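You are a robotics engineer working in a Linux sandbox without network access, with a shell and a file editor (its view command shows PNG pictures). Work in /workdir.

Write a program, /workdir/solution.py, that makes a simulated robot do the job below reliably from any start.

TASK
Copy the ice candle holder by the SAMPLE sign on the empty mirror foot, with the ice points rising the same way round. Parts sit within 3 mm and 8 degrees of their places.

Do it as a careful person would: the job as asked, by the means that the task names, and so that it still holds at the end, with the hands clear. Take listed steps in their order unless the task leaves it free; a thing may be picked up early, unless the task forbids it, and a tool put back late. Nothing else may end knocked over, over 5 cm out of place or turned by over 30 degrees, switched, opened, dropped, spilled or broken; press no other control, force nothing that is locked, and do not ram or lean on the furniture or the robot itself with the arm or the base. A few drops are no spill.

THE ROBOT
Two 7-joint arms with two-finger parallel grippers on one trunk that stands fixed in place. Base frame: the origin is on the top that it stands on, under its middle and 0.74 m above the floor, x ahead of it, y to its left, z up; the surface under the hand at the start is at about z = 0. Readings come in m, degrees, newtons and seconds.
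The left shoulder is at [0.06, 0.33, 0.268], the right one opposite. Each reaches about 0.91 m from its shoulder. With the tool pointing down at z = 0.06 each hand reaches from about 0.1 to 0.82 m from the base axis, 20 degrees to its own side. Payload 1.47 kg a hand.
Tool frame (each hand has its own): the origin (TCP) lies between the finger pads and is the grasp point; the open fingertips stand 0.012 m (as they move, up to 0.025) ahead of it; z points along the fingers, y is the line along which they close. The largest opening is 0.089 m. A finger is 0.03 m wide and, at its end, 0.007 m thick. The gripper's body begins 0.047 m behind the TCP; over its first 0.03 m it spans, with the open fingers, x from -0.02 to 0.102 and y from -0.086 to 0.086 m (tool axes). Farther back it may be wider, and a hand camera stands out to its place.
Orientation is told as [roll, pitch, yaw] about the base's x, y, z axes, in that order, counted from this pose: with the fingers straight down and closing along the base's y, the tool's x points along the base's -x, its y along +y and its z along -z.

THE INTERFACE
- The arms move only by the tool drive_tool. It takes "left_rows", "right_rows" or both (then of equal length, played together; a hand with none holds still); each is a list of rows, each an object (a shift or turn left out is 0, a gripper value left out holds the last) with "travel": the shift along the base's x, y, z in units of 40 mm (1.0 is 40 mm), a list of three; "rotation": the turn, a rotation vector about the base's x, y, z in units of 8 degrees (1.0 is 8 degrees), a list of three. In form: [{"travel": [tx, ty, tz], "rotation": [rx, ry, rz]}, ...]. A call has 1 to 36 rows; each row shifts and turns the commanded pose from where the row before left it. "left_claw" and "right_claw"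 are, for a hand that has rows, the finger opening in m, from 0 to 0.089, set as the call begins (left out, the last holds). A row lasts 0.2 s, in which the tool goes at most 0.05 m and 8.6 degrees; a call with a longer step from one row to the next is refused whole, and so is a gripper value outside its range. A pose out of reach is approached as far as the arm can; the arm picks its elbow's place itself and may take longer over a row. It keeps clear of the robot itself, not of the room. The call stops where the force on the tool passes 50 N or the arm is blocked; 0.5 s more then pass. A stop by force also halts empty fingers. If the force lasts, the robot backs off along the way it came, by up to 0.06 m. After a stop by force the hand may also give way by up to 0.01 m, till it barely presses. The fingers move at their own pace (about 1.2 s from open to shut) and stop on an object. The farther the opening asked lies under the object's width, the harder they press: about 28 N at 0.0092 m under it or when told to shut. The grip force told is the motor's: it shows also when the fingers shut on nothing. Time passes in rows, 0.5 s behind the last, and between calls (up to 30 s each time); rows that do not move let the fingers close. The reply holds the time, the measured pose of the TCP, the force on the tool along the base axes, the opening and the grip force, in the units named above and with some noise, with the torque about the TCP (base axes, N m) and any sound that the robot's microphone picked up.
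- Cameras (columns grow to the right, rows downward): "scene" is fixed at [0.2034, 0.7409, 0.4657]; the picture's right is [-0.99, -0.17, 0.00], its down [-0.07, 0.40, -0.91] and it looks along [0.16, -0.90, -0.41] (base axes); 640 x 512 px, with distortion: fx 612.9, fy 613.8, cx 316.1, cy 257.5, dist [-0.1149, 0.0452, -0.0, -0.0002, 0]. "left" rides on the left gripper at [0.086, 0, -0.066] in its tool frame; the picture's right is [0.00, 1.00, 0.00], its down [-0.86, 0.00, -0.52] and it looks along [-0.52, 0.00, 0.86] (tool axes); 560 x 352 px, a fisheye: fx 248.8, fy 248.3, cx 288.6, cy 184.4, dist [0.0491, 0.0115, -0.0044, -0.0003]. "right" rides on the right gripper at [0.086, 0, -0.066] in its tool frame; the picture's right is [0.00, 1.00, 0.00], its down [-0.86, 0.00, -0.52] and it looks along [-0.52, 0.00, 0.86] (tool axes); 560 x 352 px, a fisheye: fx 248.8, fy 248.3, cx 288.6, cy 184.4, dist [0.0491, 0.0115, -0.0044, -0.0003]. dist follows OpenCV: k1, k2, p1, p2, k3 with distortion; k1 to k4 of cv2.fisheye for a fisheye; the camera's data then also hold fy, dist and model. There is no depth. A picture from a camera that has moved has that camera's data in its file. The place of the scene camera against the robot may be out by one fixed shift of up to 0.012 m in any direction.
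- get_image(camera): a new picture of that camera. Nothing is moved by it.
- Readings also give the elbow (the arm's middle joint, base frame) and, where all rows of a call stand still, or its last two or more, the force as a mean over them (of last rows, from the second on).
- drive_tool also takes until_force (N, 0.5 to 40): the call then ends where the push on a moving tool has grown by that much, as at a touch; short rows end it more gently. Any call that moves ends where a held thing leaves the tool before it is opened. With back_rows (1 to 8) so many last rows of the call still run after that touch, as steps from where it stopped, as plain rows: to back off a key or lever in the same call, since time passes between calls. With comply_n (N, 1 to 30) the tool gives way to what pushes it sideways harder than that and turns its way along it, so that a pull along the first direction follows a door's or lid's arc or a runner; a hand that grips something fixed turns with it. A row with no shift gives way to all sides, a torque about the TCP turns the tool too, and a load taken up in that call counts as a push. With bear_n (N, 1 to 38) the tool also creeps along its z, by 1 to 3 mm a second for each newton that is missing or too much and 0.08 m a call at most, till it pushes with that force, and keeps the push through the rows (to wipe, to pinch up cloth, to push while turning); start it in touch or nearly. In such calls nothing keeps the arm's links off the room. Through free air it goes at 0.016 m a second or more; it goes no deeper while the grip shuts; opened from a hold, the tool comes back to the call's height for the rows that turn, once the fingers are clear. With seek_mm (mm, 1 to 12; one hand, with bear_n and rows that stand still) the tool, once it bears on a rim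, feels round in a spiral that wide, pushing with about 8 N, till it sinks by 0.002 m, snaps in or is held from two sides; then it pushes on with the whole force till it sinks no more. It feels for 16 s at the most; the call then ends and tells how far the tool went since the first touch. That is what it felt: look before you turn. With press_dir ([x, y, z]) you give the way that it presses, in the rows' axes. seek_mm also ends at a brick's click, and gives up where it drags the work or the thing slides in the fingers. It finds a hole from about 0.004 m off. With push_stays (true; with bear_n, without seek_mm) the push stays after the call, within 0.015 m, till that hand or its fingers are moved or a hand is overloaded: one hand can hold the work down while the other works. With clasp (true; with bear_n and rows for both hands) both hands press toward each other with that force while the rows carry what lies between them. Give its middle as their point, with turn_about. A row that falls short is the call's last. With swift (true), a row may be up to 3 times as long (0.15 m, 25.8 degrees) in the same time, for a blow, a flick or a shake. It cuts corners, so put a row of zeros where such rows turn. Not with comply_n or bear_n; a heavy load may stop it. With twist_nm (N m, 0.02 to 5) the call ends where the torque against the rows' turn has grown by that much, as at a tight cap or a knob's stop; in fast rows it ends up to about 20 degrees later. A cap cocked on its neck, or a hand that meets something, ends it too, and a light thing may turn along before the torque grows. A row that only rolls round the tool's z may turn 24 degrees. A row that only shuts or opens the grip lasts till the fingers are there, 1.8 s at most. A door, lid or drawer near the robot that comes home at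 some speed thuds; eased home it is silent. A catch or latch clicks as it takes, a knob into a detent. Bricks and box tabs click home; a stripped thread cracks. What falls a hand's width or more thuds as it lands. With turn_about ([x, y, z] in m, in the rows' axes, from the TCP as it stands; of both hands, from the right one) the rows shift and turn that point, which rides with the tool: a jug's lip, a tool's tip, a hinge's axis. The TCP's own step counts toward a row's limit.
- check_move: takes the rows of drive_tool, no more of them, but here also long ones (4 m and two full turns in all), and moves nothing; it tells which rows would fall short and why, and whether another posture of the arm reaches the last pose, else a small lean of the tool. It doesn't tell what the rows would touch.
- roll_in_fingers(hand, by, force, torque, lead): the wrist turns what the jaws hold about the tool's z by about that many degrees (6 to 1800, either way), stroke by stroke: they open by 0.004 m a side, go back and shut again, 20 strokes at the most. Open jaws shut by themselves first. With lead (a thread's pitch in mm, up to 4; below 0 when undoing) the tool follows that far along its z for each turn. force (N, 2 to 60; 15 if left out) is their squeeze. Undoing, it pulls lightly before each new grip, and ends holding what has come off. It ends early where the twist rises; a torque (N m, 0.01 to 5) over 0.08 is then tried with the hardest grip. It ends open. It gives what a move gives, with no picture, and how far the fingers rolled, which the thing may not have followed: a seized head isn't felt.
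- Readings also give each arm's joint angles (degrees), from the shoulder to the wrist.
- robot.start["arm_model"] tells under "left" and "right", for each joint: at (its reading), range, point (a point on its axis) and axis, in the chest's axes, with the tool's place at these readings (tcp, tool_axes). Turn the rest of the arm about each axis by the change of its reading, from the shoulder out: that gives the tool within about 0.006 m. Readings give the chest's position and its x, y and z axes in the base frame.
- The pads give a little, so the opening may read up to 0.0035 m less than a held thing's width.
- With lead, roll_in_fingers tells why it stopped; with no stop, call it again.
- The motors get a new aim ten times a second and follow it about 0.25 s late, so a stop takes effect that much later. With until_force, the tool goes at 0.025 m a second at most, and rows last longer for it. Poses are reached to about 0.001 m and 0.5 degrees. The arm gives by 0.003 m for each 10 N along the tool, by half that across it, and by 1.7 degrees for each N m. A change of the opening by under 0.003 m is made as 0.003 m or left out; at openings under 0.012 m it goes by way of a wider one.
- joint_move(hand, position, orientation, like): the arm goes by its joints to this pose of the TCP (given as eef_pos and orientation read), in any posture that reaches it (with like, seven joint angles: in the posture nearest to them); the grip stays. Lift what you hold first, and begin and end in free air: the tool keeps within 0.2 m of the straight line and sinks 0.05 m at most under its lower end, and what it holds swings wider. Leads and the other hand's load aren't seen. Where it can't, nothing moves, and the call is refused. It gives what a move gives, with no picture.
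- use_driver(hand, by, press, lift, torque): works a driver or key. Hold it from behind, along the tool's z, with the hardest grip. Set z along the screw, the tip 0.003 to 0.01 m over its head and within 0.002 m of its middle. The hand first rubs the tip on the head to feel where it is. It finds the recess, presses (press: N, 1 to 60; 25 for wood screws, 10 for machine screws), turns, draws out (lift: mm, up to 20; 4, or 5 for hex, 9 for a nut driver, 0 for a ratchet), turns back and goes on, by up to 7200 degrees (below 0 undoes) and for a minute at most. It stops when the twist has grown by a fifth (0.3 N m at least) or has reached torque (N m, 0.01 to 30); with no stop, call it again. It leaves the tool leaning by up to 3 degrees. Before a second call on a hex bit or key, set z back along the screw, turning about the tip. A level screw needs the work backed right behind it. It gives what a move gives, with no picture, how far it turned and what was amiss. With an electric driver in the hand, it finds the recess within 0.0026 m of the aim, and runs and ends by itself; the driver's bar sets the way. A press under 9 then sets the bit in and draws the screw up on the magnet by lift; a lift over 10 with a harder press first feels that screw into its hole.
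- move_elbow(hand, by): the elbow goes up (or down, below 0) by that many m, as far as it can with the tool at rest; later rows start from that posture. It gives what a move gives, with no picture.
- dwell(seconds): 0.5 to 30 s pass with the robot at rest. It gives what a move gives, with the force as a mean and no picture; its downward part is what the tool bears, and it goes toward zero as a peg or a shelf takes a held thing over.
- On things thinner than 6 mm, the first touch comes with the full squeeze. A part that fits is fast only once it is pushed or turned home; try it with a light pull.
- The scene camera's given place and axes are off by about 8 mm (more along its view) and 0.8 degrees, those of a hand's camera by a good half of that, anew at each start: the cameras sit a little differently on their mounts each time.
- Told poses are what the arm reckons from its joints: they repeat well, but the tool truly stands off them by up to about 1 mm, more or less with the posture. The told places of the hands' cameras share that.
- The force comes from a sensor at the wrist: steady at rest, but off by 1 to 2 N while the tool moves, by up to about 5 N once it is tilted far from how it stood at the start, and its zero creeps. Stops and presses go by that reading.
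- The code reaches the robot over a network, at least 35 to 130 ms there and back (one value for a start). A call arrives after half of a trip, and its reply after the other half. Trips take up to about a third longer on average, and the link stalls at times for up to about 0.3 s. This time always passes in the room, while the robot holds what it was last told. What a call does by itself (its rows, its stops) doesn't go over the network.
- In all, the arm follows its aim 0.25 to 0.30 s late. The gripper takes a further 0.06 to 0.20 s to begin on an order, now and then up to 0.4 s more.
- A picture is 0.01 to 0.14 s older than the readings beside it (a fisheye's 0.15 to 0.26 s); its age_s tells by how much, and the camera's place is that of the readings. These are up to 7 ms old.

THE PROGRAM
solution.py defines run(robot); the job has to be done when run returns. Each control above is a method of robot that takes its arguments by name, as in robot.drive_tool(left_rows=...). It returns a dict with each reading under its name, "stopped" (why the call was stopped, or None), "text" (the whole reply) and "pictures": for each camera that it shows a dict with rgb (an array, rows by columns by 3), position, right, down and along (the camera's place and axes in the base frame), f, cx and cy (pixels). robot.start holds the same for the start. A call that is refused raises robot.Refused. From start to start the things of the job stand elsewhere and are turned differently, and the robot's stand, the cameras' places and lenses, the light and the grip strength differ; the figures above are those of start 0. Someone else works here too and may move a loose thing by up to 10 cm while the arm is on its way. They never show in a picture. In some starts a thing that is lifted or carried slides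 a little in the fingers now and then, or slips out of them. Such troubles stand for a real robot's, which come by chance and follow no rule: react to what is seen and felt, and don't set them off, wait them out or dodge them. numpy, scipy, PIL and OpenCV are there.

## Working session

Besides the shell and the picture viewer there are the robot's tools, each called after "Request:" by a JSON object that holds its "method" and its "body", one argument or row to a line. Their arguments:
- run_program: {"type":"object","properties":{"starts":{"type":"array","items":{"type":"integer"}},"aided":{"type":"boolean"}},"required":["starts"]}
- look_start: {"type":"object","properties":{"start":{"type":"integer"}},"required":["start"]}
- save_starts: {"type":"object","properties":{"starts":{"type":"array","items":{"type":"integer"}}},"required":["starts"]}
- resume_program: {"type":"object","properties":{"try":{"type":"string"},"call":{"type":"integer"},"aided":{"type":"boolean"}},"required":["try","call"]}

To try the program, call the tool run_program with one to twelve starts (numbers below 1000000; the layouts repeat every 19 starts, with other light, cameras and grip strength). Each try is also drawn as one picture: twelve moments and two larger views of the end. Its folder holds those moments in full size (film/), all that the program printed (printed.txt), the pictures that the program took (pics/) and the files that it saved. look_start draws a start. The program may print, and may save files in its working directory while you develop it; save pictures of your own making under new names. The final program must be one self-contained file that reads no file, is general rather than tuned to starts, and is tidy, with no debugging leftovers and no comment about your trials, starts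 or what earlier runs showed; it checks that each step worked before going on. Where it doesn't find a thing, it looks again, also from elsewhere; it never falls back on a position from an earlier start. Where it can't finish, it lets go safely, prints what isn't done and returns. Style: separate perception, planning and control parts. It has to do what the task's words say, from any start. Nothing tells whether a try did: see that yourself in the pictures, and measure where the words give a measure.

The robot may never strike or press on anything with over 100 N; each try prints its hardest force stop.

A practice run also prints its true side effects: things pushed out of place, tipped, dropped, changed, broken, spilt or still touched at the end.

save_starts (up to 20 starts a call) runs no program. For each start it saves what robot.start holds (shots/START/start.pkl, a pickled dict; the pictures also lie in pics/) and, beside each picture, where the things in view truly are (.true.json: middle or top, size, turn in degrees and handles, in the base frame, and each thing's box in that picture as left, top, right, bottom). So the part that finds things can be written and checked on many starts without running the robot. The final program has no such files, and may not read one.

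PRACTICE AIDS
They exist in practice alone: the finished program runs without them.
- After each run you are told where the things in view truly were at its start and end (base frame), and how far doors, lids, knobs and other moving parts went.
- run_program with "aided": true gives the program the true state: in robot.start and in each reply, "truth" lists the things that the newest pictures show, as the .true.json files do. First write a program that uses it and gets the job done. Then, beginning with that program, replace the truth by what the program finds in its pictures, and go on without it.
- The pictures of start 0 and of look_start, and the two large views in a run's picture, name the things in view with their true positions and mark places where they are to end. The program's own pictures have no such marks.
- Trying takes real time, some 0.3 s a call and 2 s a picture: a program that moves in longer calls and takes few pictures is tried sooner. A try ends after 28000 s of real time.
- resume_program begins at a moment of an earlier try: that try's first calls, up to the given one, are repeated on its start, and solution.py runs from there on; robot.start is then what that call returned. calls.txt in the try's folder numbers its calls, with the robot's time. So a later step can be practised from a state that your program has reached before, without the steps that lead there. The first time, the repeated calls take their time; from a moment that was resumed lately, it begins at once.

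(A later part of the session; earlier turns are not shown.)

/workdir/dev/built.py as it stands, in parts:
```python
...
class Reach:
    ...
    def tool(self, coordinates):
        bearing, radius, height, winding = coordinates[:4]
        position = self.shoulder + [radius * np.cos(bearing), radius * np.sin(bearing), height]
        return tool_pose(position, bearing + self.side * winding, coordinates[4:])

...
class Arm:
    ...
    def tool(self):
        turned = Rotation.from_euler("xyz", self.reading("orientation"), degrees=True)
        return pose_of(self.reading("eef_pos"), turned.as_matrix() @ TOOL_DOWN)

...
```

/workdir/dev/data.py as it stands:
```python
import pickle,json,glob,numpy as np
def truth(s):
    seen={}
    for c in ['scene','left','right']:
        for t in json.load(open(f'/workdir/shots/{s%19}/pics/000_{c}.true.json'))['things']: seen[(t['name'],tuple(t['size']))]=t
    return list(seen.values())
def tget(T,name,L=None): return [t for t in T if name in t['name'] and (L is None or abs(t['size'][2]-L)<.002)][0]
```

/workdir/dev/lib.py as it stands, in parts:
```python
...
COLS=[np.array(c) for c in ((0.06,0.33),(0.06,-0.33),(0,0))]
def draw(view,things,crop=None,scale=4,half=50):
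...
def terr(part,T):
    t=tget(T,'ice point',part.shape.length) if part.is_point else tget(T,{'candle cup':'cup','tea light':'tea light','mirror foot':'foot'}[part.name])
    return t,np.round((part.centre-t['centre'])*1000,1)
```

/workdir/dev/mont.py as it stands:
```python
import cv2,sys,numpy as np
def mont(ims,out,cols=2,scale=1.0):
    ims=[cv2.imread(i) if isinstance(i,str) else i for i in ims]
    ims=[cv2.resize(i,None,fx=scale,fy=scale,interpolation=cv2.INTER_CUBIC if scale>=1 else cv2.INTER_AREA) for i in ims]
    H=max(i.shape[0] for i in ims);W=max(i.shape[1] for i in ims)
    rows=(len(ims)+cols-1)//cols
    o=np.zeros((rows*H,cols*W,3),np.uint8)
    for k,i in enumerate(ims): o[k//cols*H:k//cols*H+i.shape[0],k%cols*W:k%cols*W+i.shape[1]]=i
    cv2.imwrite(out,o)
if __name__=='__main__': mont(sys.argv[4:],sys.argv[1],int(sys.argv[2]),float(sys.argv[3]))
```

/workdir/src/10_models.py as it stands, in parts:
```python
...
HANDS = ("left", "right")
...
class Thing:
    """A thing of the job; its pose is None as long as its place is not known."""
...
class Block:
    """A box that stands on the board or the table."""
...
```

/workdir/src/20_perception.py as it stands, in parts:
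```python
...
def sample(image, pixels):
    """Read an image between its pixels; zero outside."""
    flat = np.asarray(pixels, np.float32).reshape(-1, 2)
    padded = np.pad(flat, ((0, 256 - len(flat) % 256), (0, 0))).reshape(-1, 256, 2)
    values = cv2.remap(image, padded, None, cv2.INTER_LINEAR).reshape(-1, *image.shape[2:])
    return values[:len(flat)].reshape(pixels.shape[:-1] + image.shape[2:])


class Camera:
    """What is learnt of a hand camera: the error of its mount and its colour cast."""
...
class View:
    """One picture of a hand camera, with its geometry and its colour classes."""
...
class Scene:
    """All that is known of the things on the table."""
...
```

```bash
cd /workdir; head -n -50 runs/005_start0/printed.txt | grep -v -E "in hand|the force on the tool changed" | sed 's/ ice point//' | cut -c1-190; grep "in hand" runs/005_start0/printed.txt | head -16; cat > dev/lg.py <<'EOF'
from lib import *
np.set_printoptions(suppress=True,linewidth=200,precision=2)
class Log:
    def __init__(s,d):
        s.d=pickle.load(open(glob.glob(f'/workdir/runs/{d}/log.pkl')[0],'rb')); s.cams={}; s.R=s.d['views']; s.c={}
        for h in HANDS: s.cams[h]=Camera(); vars(s.cams[h]).update(s.d['cams'][h])
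    def __getitem__(s,i):
        if i not in s.c:
            r=s.R[i]; s.c[i]=View(r['pic'],s.cams[r['pic']['cam']],r['tool'],r['opening'])
        return s.c[i]
    def scene(s,i):
        sc=Scene(COLS); r=s.R[i]; b={k:v and Block(*v) for k,v in s.d['blocks'].items()}
        sc.board,sc.stand,sc.sign=b['board'],b['stand'],b['sign']; sc.racks=[b[k] for k in (0,1) if k in b]
        sc.foot.pose=r['foot']; sc.sample=s.d['sample']
        for p in sc.parts: p.pose,p.seated=r['parts'][p.name]; p.seat=s.d['seats'][p.name]
        sc.sample_parts=[Thing("sample",p.shape,p.colour,sc.sample@p.seat) for p in sc.parts]+[Thing("sample",sc.foot.shape,"clear",sc.sample)]
        return sc
if __name__=='__main__':
    L=Log(sys.argv[1]); ims=[]
    for i in map(int,sys.argv[2:]):
        sc=L.scene(i); th=[(p.shape,p.pose) for p in sc.parts+[sc.foot] if p.pose is not None]
        h=L.R[i].get('held')
        if h: th.append(([p for p in sc.parts if p.name==h[0]][0].shape,L[i].tool@h[1]))
        ims.append(draw(L[i],th,scale=2))
    mont(ims,'/workdir/v/a.png',2,0.75)
EOF
cd dev; python3 lg.py 005_start0 43 44 19 41
```

```text
   48 v13 plans 42 mm clear seat 276
   48 v13 transfer 42 mm clear left final True cost 1.31 open 0.038 len 0.013 pick [267.0 192.4 54.9] yaw 63 lean [0.00 0.00] place [313.1 46.7 60.1] yaw 55 lean [-0.00 0.00]
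   65 v14 close 42 mm clear 1 0.6017 [0.32 0.25 0.40]
   65 v14 relocated 42 mm clear at [268.1 192.8 33.6] tilt 0.0 | err [1.1 0.76 0.59] true tilt 0 yawerr -4
   67 v15 close 42 mm clear 0.9921 0.5201 [0.17 0.20 0.32]
   67 v15 relocated 42 mm clear at [267.7 192.7 33.7] tilt 0.0 | err [0.73 0.66 0.73] true tilt 0 yawerr -1
   72 v15 align 3 [1.0 0.63]
   79 v15 align 3 [0.52 0.38]
   82 v15 grip 0.0199 0.02 [27.5] [0.00 -0.10 -0.20] [0.01 0.00 0.01]
   89 v19 foot [0.08 -0.55 0.94] 0.2042 0.5385 [0.16 0.16 0.33]
   94 v19 align 3 [0.67 0.19]
   95 v19 down True [-0.56 0.30 10.0] [0.20 0.20 -0.20] [0.00 0.03 0.01]
  100 v20 placed 42 mm clear at [313.1 46.1 40.0] tilt 0.0 | err [0.09 -0.94 0.00] true tilt 0 yawerr -0
  100 v20 plans 54 mm teal seat 790
  106 v20 check right 18 right hand would fall short: row 11, 12, 14, 15 (row 11: the arm would meet the other arm; short by 0.025 m and 4.0 degrees; anoth
  106 v20 check right 12 right hand would fall short: row 11, 12 (row 11: the arm would meet the other arm; short by 0.025 m and 4.0 degrees; another postu
  106 v20 transfer 54 mm teal right final True cost 1.57 open 0.038 len 0.017 pick [226.2 236.2 58.7] yaw -141 lean [0.00 0.00] place [356.6 66.3 69.0] yaw 175 lean [0.00 0.00]
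  114 v21 close 54 mm teal 0.9975 0.5781 [0.21 0.28 0.40]
  114 v21 relocated 54 mm teal at [226.2 234.7 35.7] tilt 0.0 | err [1.2 -0.29 0.70] true tilt 0 yawerr -1
  116 v22 close 54 mm teal 0.9926 0.5677 [0.17 0.16 0.29]
  116 v22 relocated 54 mm teal at [226.0 234.9 36.4] tilt 0.0 | err [1.0 -0.07 1.4] true tilt 0 yawerr 0
  119 v22 align 3 [0.17 0.21]
  127 v22 align 3 [0.65 0.51]
  129 v22 grip 0.0199 0.02 [27.6] [0.10 0.40 0.10] [-0.06 0.01 0.00]
  137 v26 foot [-0.56 0.05 -0.00] -0.2977 0.766 [0.16 0.14 0.30]
  142 v26 align 3 [0.80 0.16]
  144 v26 down True [-0.14 0.97 8.4] [-0.50 0.20 0.10] [-0.03 0.00 0.00]
  148 v27 placed 54 mm teal at [356.3 66.3 46.0] tilt 0.0 | err [0.31 -0.69 -0.00] true tilt 0 yawerr -0
  148 v27 plans 66 mm clear seat 686
  148 v27 transfer 66 mm clear right final True cost 0.80 open 0.038 len 0.017 pick [230.0 -143.3 70.7] yaw -143 lean [0.00 0.00] place [395.4 38.5 81.0] yaw -125 lean [0.00 0.00]
  153 v28 close 66 mm clear 0.9945 0.7035 [0.19 0.26 0.39]
  153 v28 relocated 66 mm clear at [230.6 -144.0 41.8] tilt 0.0 | err [0.63 -1.0 0.77] true tilt 0 yawerr -2
  154 v29 close 66 mm clear 0.9669 0.6735 [0.13 0.16 0.29]
  154 v29 relocated 66 mm clear at [230.5 -143.6 41.9] tilt 0.0 | err [0.54 -0.63 0.87] true tilt 0 yawerr 2
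  159 v29 align 3 [0.68 0.51]
  167 v29 align 3 [0.66 0.25]
  170 v29 grip 0.0199 0.02 [28.3] [-0.30 0.40 -0.10] [-0.08 -0.03 0.01]
  177 v33 foot [0.73 -0.44 -0.36] 0.4044 0.7937 [0.26 0.24 0.59]
  182 v33 align 3 [0.85 0.25]
  184 v33 down True [-0.39 0.74 8.9] [-0.70 0.00 0.10] [-0.03 -0.01 0.01]
  188 v34 placed 66 mm clear at [396.0 38.4 51.6] tilt 0.0 | err [0.03 -0.60 -0.36] true tilt 0 yawerr 0
  188 v34 plans 78 mm teal stand 348
  188 v34 check right 19 right hand would fall short: row 16, 17, 18, 19 (row 16: the arm would meet the robot's body; short by 0.011 m and 27.0 degrees; a
  188 v34 check right 19 right hand would fall short: row 16, 17, 18, 19 (row 16: the arm would meet the robot's body; short by 0.01 m and 27.0 degrees; an
  188 v34 check right 19 right hand would fall short: row 16, 17, 18, 19 (row 16: the arm would meet the robot's body; short by 0.01 m and 27.0 degrees; an
  188 v34 check right 19 right hand would fall short: row 17, 18, 19 (row 17: the arm would meet the other arm; short by 0.003 m and 7.0 degrees; no clear 
  188 v34 check right 19 right hand would fall short: row 16, 17, 18, 19 (row 16: the arm would meet the robot's body; short by 0.009 m and 27.0 degrees; a
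  188 v34 check right 19 right hand would fall short: row 17, 18, 19 (row 17: the arm would meet the other arm; short by 0.003 m and 8.0 degrees; another p
  188 v34 check right 19 right hand would fall short: row 17, 18, 19 (row 17: the arm would meet the other arm; short by 0.001 m and 4.0 degrees; another p
  188 v34 check right 19 right hand would fall short: row 17, 18, 19 (row 17: the arm would meet the other arm; short by 0.002 m and 8.0 degrees; another p
  188 v34 check right 13 right hand would fall short: row 11, 12, 13 (row 11: the arm would meet the other arm; short by 0.004 m and 6.0 degrees; no clear 
  188 v34 check right 13 right hand would fall short: row 11, 12, 13 (row 11: the arm would meet the other arm; short by 0.004 m and 5.0 degrees; no clear 
  188 v34 check right 13 right hand would fall short: row 11, 12, 13 (row 11: the arm would meet the other arm; short by 0.004 m and 5.0 degrees; no clear 
  188 v34 check right 19 right hand would fall short: row 16, 17, 18, 19 (row 16: the arm would meet the robot's body; short by 0.014 m and 33.0 degrees; a
  188 v34 check right 14 right hand would fall short: row 12, 13, 14 (row 12: the arm would meet the other arm; short by 0.013 m and 24.0 degrees; another 
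  188 v34 check right 19 right hand would fall short: row 12, 13, 14, 15, 16, 17, 18 (row 12: the arm would meet the other arm; short by 0.009 m and 28.0 d
  188 v34 check right 19 right hand would fall short: row 17, 18 (row 17: the arm would meet the other arm; short by 0.003 m and 10.0 degrees; no clear pos
  188 v34 check right 19 right hand would fall short: row 17, 18 (row 17: the arm would meet the other arm; short by 0.003 m and 9.0 degrees; no clear post
  188 v34 transfer 78 mm teal right final False cost 0.90 open 0.041 len 0.018 pick [165.4 127.8 31.6] yaw 17 lean [-2.2 -29.9] place [225.5 37.8 47.5] yaw -120 lean [0.00 60.0]
  199 v35 close 78 mm teal 0 0 [2.0 2.0 2.0]
TROUBLE the 78 mm teal is not where it was
  199 v35 plans candle cup seat 2496
  199 v35 transfer candle cup right final True cost 0.98 open 0.063 len 0.013 pick [468.2 -132.3 79.9] yaw -125 lean [0.00 0.00] place [352.5 18.1 91.0] yaw -125 lean [0.00 0.00]
  206 v36 close candle cup 0.4874 1 [0.15 0.14 0.35]
  206 v36 relocated candle cup at [468.7 -132.6 40.1] tilt 0.0 | err [0.67 -0.62 1.1] true tilt 0
  207 v37 close candle cup 0.5383 0.6668 [0.10 0.12 0.18]
  207 v37 relocated candle cup at [468.6 -132.4 39.9] tilt 0.0 | err [0.57 -0.44 0.91] true tilt 0
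  212 v37 align 3 [0.92 0.15]
  219 v37 align 3 [1.0 0.59]
  221 v37 grip 0.046 0.045 [27.8] [-0.30 0.40 0.10] [-0.04 0.01 0.01]
  228 v41 foot [-0.16 0.29 -0.60] -0.5092 0.543 [0.22 0.18 0.50]
  233 v41 align 3 [0.75 0.27]
  237 v41 down True [-0.07 0.45 2.1] [-0.10 -0.10 0.20] [0.00 0.01 0.01]
  241 v42 placed candle cup at [352.4 18.4 49.5] tilt 0.0 | err [0.38 -0.63 -0.46] true tilt 0
  241 v42 plans tea light seat 0
  241 v42 plans tea light stand 6244
  241 v42 transfer tea light right final False cost 0.59 open 0.056 len 0.013 pick [417.8 -246.6 38.0] yaw 165 lean [0.00 0.00] place [416.0 -244.0 37.1] yaw 180 lean [0.00 0.00]
  247 v43 close tea light 0.9072 0.3 [0.22 0.28 0.39]
TROUBLE the tea light is not where it was
  247 v43 plans 90 mm clear seat 782
  247 v43 transfer 90 mm clear right final True cost 1.60 open 0.038 len 0.022 pick [272.5 -224.7 92.3] yaw 146 lean [-0.00 -15.0] place [351.4 -37.3 97.6] yaw 115 lean [-0.00 -15.0]
  252 v44 close 90 mm clear 0 0 [2.0 2.0 0.40]
   82 v16 in hand [-0.59 -0.07 -0.28] [0.00 -0.58 0.00] 0.2759 0.0199
   84 v17 in hand [0.51 -0.14 0.47] [0.02 -0.46 0.00] 0.4707 0.0199
   87 v18 in hand [0.58 -0.06 0.41] [0.01 -0.34 -0.00] 0.4102 0.0199
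   89 v19 in hand [0.63 -0.16 0.46] [0.01 -0.30 -0.00] 0.3729 0.0199
  129 v23 in hand [0.60 0.62 -0.38] [0.03 0.28 -0.00] 0.5682 0.0199
  132 v24 in hand [-0.03 0.59 -0.28] [0.08 -0.29 0.01] 0.4789 0.0199
  135 v25 in hand [0.16 0.63 -0.26] [0.04 -0.13 0.01] 0.4879 0.0199
  137 v26 in hand [0.11 0.36 -0.07] [0.03 0.16 -0.00] 0.399 0.0199
  170 v30 in hand [0.86 0.77 -0.33] [0.01 0.73 0.01] 0.231 0.0199
  172 v31 in hand [0.62 0.74 -0.47] [0.03 0.21 0.01] 0.4486 0.0199
  175 v32 in hand [0.43 0.82 -0.36] [0.05 0.38 0.01] 0.3392 0.0199
  177 v33 in hand [0.65 0.79 -0.39] [0.01 0.55 0.01] 0.4411 0.0199
  221 v38 in hand [1.0 0.14 0.17] [0.07 0.68 -0.00] 0.6038 0.046
  224 v39 in hand [1.8 -0.40 -0.37] [0.01 0.77 -0.00] 0.557 0.046
  226 v40 in hand [0.93 -0.17 -0.24] [-0.02 -0.45 -0.00] 0.3828 0.046
  228 v41 in hand [1.9 0.06 -0.38] [0.07 1.1 -0.00] 0.5181 0.046
```

View /workdir/v/a.png

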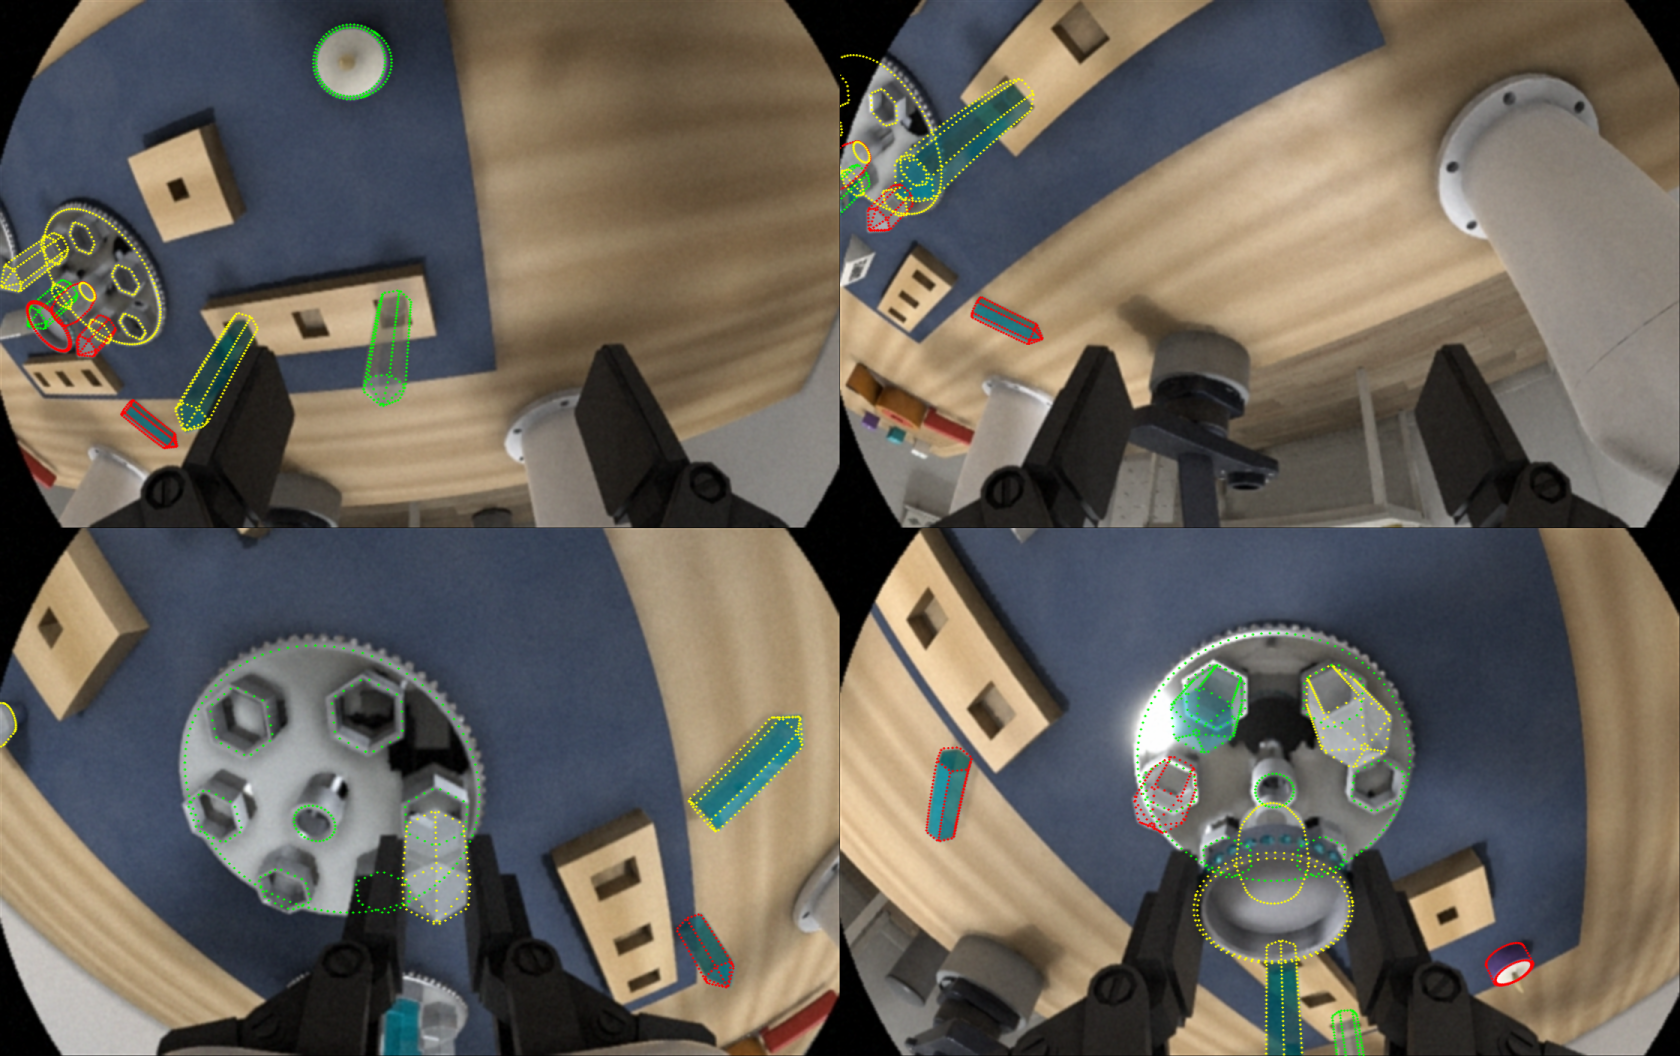

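```bash
cd /workdir; ls; ls dev runs; wc -l src/*; cat src/10_models.py
```

```text
dev
pics
runs
shots
solution.py
src
start0
v
dev:
base.py
built.py
cal.pkl
cal0.pkl
core0.py
data.py
debug_tail.py
lg.py
lib.py
mk.sh
mont.py
t1.py
t2.py
t3.py
t4.py
t5.py

runs:
002_start0
003_start18
004_start0
004_start1
004_start2
004_start3
004_start4
004_start5
004_start6
004_start7
004_start8
004_start9
005_start0
  333 src/10_models.py
  607 src/20_perception.py
  285 src/30_planning.py
  101 src/40_control.py
  154 src/50_job.py
 1480 total
"""Copy the sample ice candle holder onto the empty mirror foot.

The file has five parts: models (geometry of the parts and of the hand), perception,
planning, control, and the job that ties them together.
Lengths are in metres and angles in radians; a pose is a 4 x 4 matrix in the base frame.
"""
from dataclasses import dataclass, field
from itertools import product

import cv2
import numpy as np
from scipy import ndimage
from scipy.optimize import least_squares
from scipy.spatial import cKDTree
from scipy.spatial.transform import Rotation

# ======================================================================================
# Models
# ======================================================================================

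DEG = np.pi / 180
SIXTH = np.pi / 3
X, Y, Z = np.eye(3)
HANDS = ("left", "right")
SIDE = {"left": 1, "right": -1}
OTHER = {"left": "right", "right": "left"}

BOARD_TOP = 0.008
RACK_SIZE = (0.17, 0.05, 0.015)
RACK_FLOOR = 0.004
RACK_POCKETS = (-0.06, 0.0, 0.06)
STAND_SIZE = (0.06, 0.06, 0.02)
SIGN_SIZE = (0.072, 0.032, 0.028)

POINT_WIDTH = 0.020
POINT_RADIUS = POINT_WIDTH / np.sqrt(3)
POINT_TIP = 0.012
POINT_LENGTHS = (0.042, 0.054, 0.066, 0.078, 0.090, 0.102)
POINT_COLOURS = ("clear", "teal") * 3

FOOT_RADIUS = 0.068
MIRROR_TOP = 0.0105
SOCKET_RING = 0.048
SOCKET_TOP = 0.0202
TUBE_TOP = 0.0245

CUP_RADIUS = 0.0225
CUP_HEIGHT = 0.061
CUP_FLOOR = 0.050
PEG_LENGTH = 0.013
LIGHT_RADIUS = 0.019
LIGHT_BODY = 0.018
LIGHT_HEIGHT = 0.039

WIDEST = 0.089
TOOL_DOWN = np.diag([-1.0, 1.0, -1.0])
COLUMN_RADIUS = 0.066


class Trouble(Exception):
    """A step did not work; the message tells why."""


def note(*values):
    pass


def unit(v):
    return v / (np.linalg.norm(v, axis=-1, keepdims=True) + 1e-12)


def wrap(angle, period=2 * np.pi):
    return (angle + period / 2) % period - period / 2


def turn(vector):
    return Rotation.from_rotvec(vector).as_matrix()


def turn_vector(matrix):
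    return Rotation.from_matrix(matrix).as_rotvec()


def turn_between(a, b):
    """The rotation vector of the shortest turn that takes direction a to direction b."""
    axis = np.cross(a, b)
    return unit(axis) * np.arctan2(np.linalg.norm(axis), a @ b)


def pose_of(position=(0, 0, 0), rotation=np.eye(3)):
    position, rotation = np.asarray(position, float), np.asarray(rotation, float)
    pose = np.zeros(np.broadcast_shapes(position.shape[:-1], rotation.shape[:-2]) + (4, 4))
    pose[..., :3, :3], pose[..., :3, 3], pose[..., 3, 3] = rotation, position, 1
    return pose


def upright(position, yaw=0.0):
    return pose_of(position, turn(yaw * Z))


def inverse(pose):
    return pose_of(-pose[:3, :3].T @ pose[:3, 3], pose[:3, :3].T)


def to_world(pose, points):
    return np.asarray(points) @ pose[:3, :3].T + pose[:3, 3]


def to_local(pose, points):
    return (np.asarray(points) - pose[:3, 3]) @ pose[:3, :3]


def shifted(pose, shift):
    return pose_of(pose[:3, 3] + shift, pose[:3, :3])


def nudged(pose, change, frame):
    """The pose after a shift and a turn (six numbers, or rows of six) given in a frame."""
    change = np.asarray(change, float)
    return frame @ pose_of(change[..., :3], turn(change[..., 3:])) @ inverse(frame) @ pose


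def yaw_of(pose):
    return np.arctan2(pose[1, 0], pose[0, 0])


def tilt_of(pose):
    return np.arccos(np.clip(pose[2, 2], -1, 1))


def flat_distance(a, b):
    return np.linalg.norm(np.asarray(a)[..., :2] - np.asarray(b)[..., :2], axis=-1)


def circle(radius, height, sides):
    """Corners of a regular polygon that has a flat facing along x."""
    angle = (np.arange(sides) - 0.5) * 2 * np.pi / sides
    return np.column_stack([radius * np.cos(angle), radius * np.sin(angle), np.full(sides, height)])


def pieces(start, end, step=0.006):
    """Cut segments of equal length into short ones: middles, half vectors, parent index."""
    count = max(1, round(np.linalg.norm(end[0] - start[0]) / step))
    share = ((np.arange(count) + 0.5) / count)[None, :, None]
    middle = start[:, None] * (1 - share) + end[:, None] * share
    parent = np.repeat(np.arange(len(start)), count)
    return middle.reshape(-1, 3), (end - start)[parent] / (2 * count), parent


SMOOTH, CREASE, RIDGE = range(3)


@dataclass
class Edges:
    """Short pieces of a model's edges, each with the normals of the two faces at it.

    A SMOOTH edge shows only as outline, a CREASE also as a step in shade,
    and a RIDGE is a narrow rim that shows as a bright line.
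    """
    middle: np.ndarray
    half: np.ndarray
    normals: np.ndarray
    kind: np.ndarray

    @classmethod
    def between(cls, start, end, first, second, kind):
        middle, half, parent = pieces(start, end)
        return cls(middle, half, np.stack([first, second], 1)[parent], np.full(len(parent), kind))

    @classmethod
    def loop(cls, corners, kind):
        up = np.tile(Z, (len(corners), 1))
        return cls.between(corners, np.roll(corners, -1, 0), up, up, kind)

    @classmethod
    def joined(cls, groups):
        return cls(*(np.concatenate(arrays) for arrays in zip(*(vars(g).values() for g in groups))))

    @classmethod
    def lathe(cls, profile, sides, rings=CREASE):
        """The edges of a convex body with this profile of (radius, height), bottom first."""
        corners = [circle(radius, height, sides) for radius, height in profile]
        along = np.roll(circle(1, 0, sides), -1, 0) - circle(1, 0, sides)
        walls = [unit(np.cross(along, high - low)) for low, high in zip(corners, corners[1:])]
        faces = [np.tile(-Z, (sides, 1)), *walls, np.tile(Z, (sides, 1))]
        groups = [cls.between(ring, np.roll(ring, -1, 0), faces[i], faces[i + 1], rings)
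                  for i, ring in enumerate(corners) if profile[i][0] > 0]
        groups += [cls.between(low, high, wall, np.roll(wall, 1, 0), CREASE if sides == 6 else SMOOTH)
                   for low, high, wall in zip(corners, corners[1:], walls)]
        return cls.joined(groups)


class Shape:
    """A body round its z axis, with its origin in the middle of its bottom."""

    def __init__(self, profile, sides, edges, grip_band):
        self.radii, self.heights = np.array(profile).T
        self.sides, self.edges, self.grip_band = sides, edges, grip_band
        self.length, self.radius = self.heights[-1], self.radii.max()
        self.centre = Z * self.length / 2
        self.surface = self._surface()

    def _surface(self, step=0.003):
        outline = np.column_stack([np.r_[0, self.radii, 0], np.r_[0, self.heights, self.length]])
        points = []
        for low, high in zip(outline, outline[1:]):
            for radius, height in np.linspace(low, high, int(np.linalg.norm(high - low) / step) + 1, False):
                ring = circle(radius, height, self.sides)
                points.append(ring)
                if self.sides == 6:
                    points.append(pieces(ring, np.roll(ring, -1, 0))[0])
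        return np.vstack(points)

    def depth(self, points):
        """About how deep points (in the body's frame) lie inside it; below zero outside."""
        x, y, z = np.moveaxis(points, -1, 0)
        distance = np.hypot(x, y)
        if self.sides == 6:
            distance = distance * np.cos(wrap(np.arctan2(y, x), SIXTH)) / np.cos(SIXTH / 2)
        sideways = np.interp(z, self.heights, self.radii) - distance
        return np.minimum(sideways, np.minimum(z, self.length - z))


def point_shape(length):
    profile = [(POINT_RADIUS, 0), (POINT_RADIUS, length - POINT_TIP), (0, length)]
    return Shape(profile, 6, Edges.lathe(profile, 6), (0, length - POINT_TIP))


def cup_shape():
    stem = [(0.009, PEG_LENGTH), (0.012, 0.022), (0.012, 0.038), (0.009, 0.047)]
    profile = [(0.006, 0), (0.006, PEG_LENGTH - 1e-4), *stem, (CUP_RADIUS, 0.0471), (CUP_RADIUS, CUP_HEIGHT)]
    mouth = [(CUP_RADIUS, CUP_HEIGHT - 0.001), (CUP_RADIUS, CUP_HEIGHT)]
    edges = Edges.joined([Edges.lathe(stem, 24, SMOOTH), Edges.lathe(mouth, 32, SMOOTH),
                          Edges.loop(circle(CUP_RADIUS - 0.001, CUP_HEIGHT, 32), RIDGE)])
    return Shape(profile, 32, edges, (0.047, CUP_HEIGHT))


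def light_shape():
    body = [(LIGHT_RADIUS, 0), (LIGHT_RADIUS, LIGHT_BODY)]
    profile = [*body, (0.002, LIGHT_BODY + 1e-4), (0.004, 0.027), (0, LIGHT_HEIGHT)]
    edges = Edges.joined([Edges.lathe(body, 32, SMOOTH),
                          Edges.loop(circle(0.0175, LIGHT_BODY, 32), CREASE)])
    return Shape(profile, 32, edges, (0, LIGHT_BODY))


def socket_pose(index):
    """Where a seated ice point stands, in the foot's frame."""
    return upright(turn(index * SIXTH * Z) @ [SOCKET_RING, 0, MIRROR_TOP], index * SIXTH)


def foot_shape():
    rim = circle(0.012 / np.cos(SIXTH / 2), SOCKET_TOP - MIRROR_TOP, 6)
    loops = [to_world(socket_pose(i), rim) for i in range(6)]
    loops += [circle(0.0086, TUBE_TOP, 16), circle(0.0662, MIRROR_TOP, 60)]
    edges = Edges.joined([Edges.loop(corners, RIDGE) for corners in loops])
    profile = [(FOOT_RADIUS, 0), (FOOT_RADIUS, MIRROR_TOP), (0.061, SOCKET_TOP),
               (0.011, SOCKET_TOP + 1e-4), (0.010, TUBE_TOP)]
    return Shape(profile, 72, edges, None)


@dataclass(eq=False)
class Thing:
    """A thing of the job; its pose is None as long as its place is not known."""
    name: str
    shape: Shape
    colour: str
    pose: np.ndarray = None
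    seat: np.ndarray = None
    seat_depth: float = 0.0
    seated: bool = False

    @property
    def centre(self):
        return to_world(self.pose, self.shape.centre)

    @property
    def surface(self):
        return to_world(self.pose, self.shape.surface)

    @property
    def is_point(self):
        return self.shape.sides == 6


@dataclass
class Block:
    """A box that stands on the board or the table."""
    pose: np.ndarray
    size: tuple

    def covers(self, points, margin=0.0):
        flat = (np.asarray(points)[..., :2] - self.pose[:2, 3]) @ self.pose[:2, :2]
        return np.all(np.abs(flat) < np.array(self.size[:2]) / 2 + margin, axis=-1)

    @property
    def top_corners(self):
        signs = np.array([[1, 1, 2], [-1, 1, 2], [-1, -1, 2], [1, -1, 2]])
        return to_world(self.pose, signs * self.size / 2)

    @property
    def surface(self):
        axes = [np.linspace(-0.5, 0.5, int(side / 0.004) + 2) for side in self.size]
        grid = np.stack(np.meshgrid(*axes), -1).reshape(-1, 3)
        outer = (np.abs(grid[:, :2]).max(1) > 0.499) | (grid[:, 2] > 0.499)
        return to_world(self.pose, (grid[outer] + Z / 2) * self.size)


def finger_reach(opening):
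    """How far the fingertips stand ahead of the TCP; they swing forward as they close."""
    return np.sqrt(0.055 ** 2 - (0.0355 - (WIDEST - opening) / 2) ** 2) - 0.030


def hand_boxes(opening):
    """The hand as boxes (low corner, high corner) in the tool frame, the fingers first."""
    finger = np.array([[[-0.016, 0.000, -0.045], [0.016, 0.007, 0.000]],
                       [[-0.010, 0.000, -0.045], [0.010, 0.012, -0.008]],
                       [[-0.016, 0.000, -0.058], [0.016, 0.018, -0.038]],
                       [[-0.016, -0.008, -0.076], [0.016, 0.034, -0.052]],
                       [[-0.012, 0.000, -0.110], [0.012, 0.043, -0.066]]])
    finger = finger + [0, opening / 2, finger_reach(opening)]
    fingers = np.stack([finger, np.sort(finger * [1, -1, 1], axis=1)], 1).reshape(-1, 2, 3)
    body = [[[-0.022, -0.054, -0.077], [0.026, 0.054, -0.047]],
            [[-0.040, -0.054, -0.160], [0.040, 0.054, -0.072]],
            [[-0.058, -0.020, -0.125], [0.000, 0.020, -0.075]],
            [[0.070, -0.016, -0.100], [0.116, 0.016, -0.056]],
            [[0.030, -0.008, -0.130], [0.090, 0.008, -0.078]],
            [[-0.052, -0.056, -0.290], [0.052, 0.056, -0.150]]]
    return np.vstack([fingers, body])


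FINGER_BOXES = 10
```

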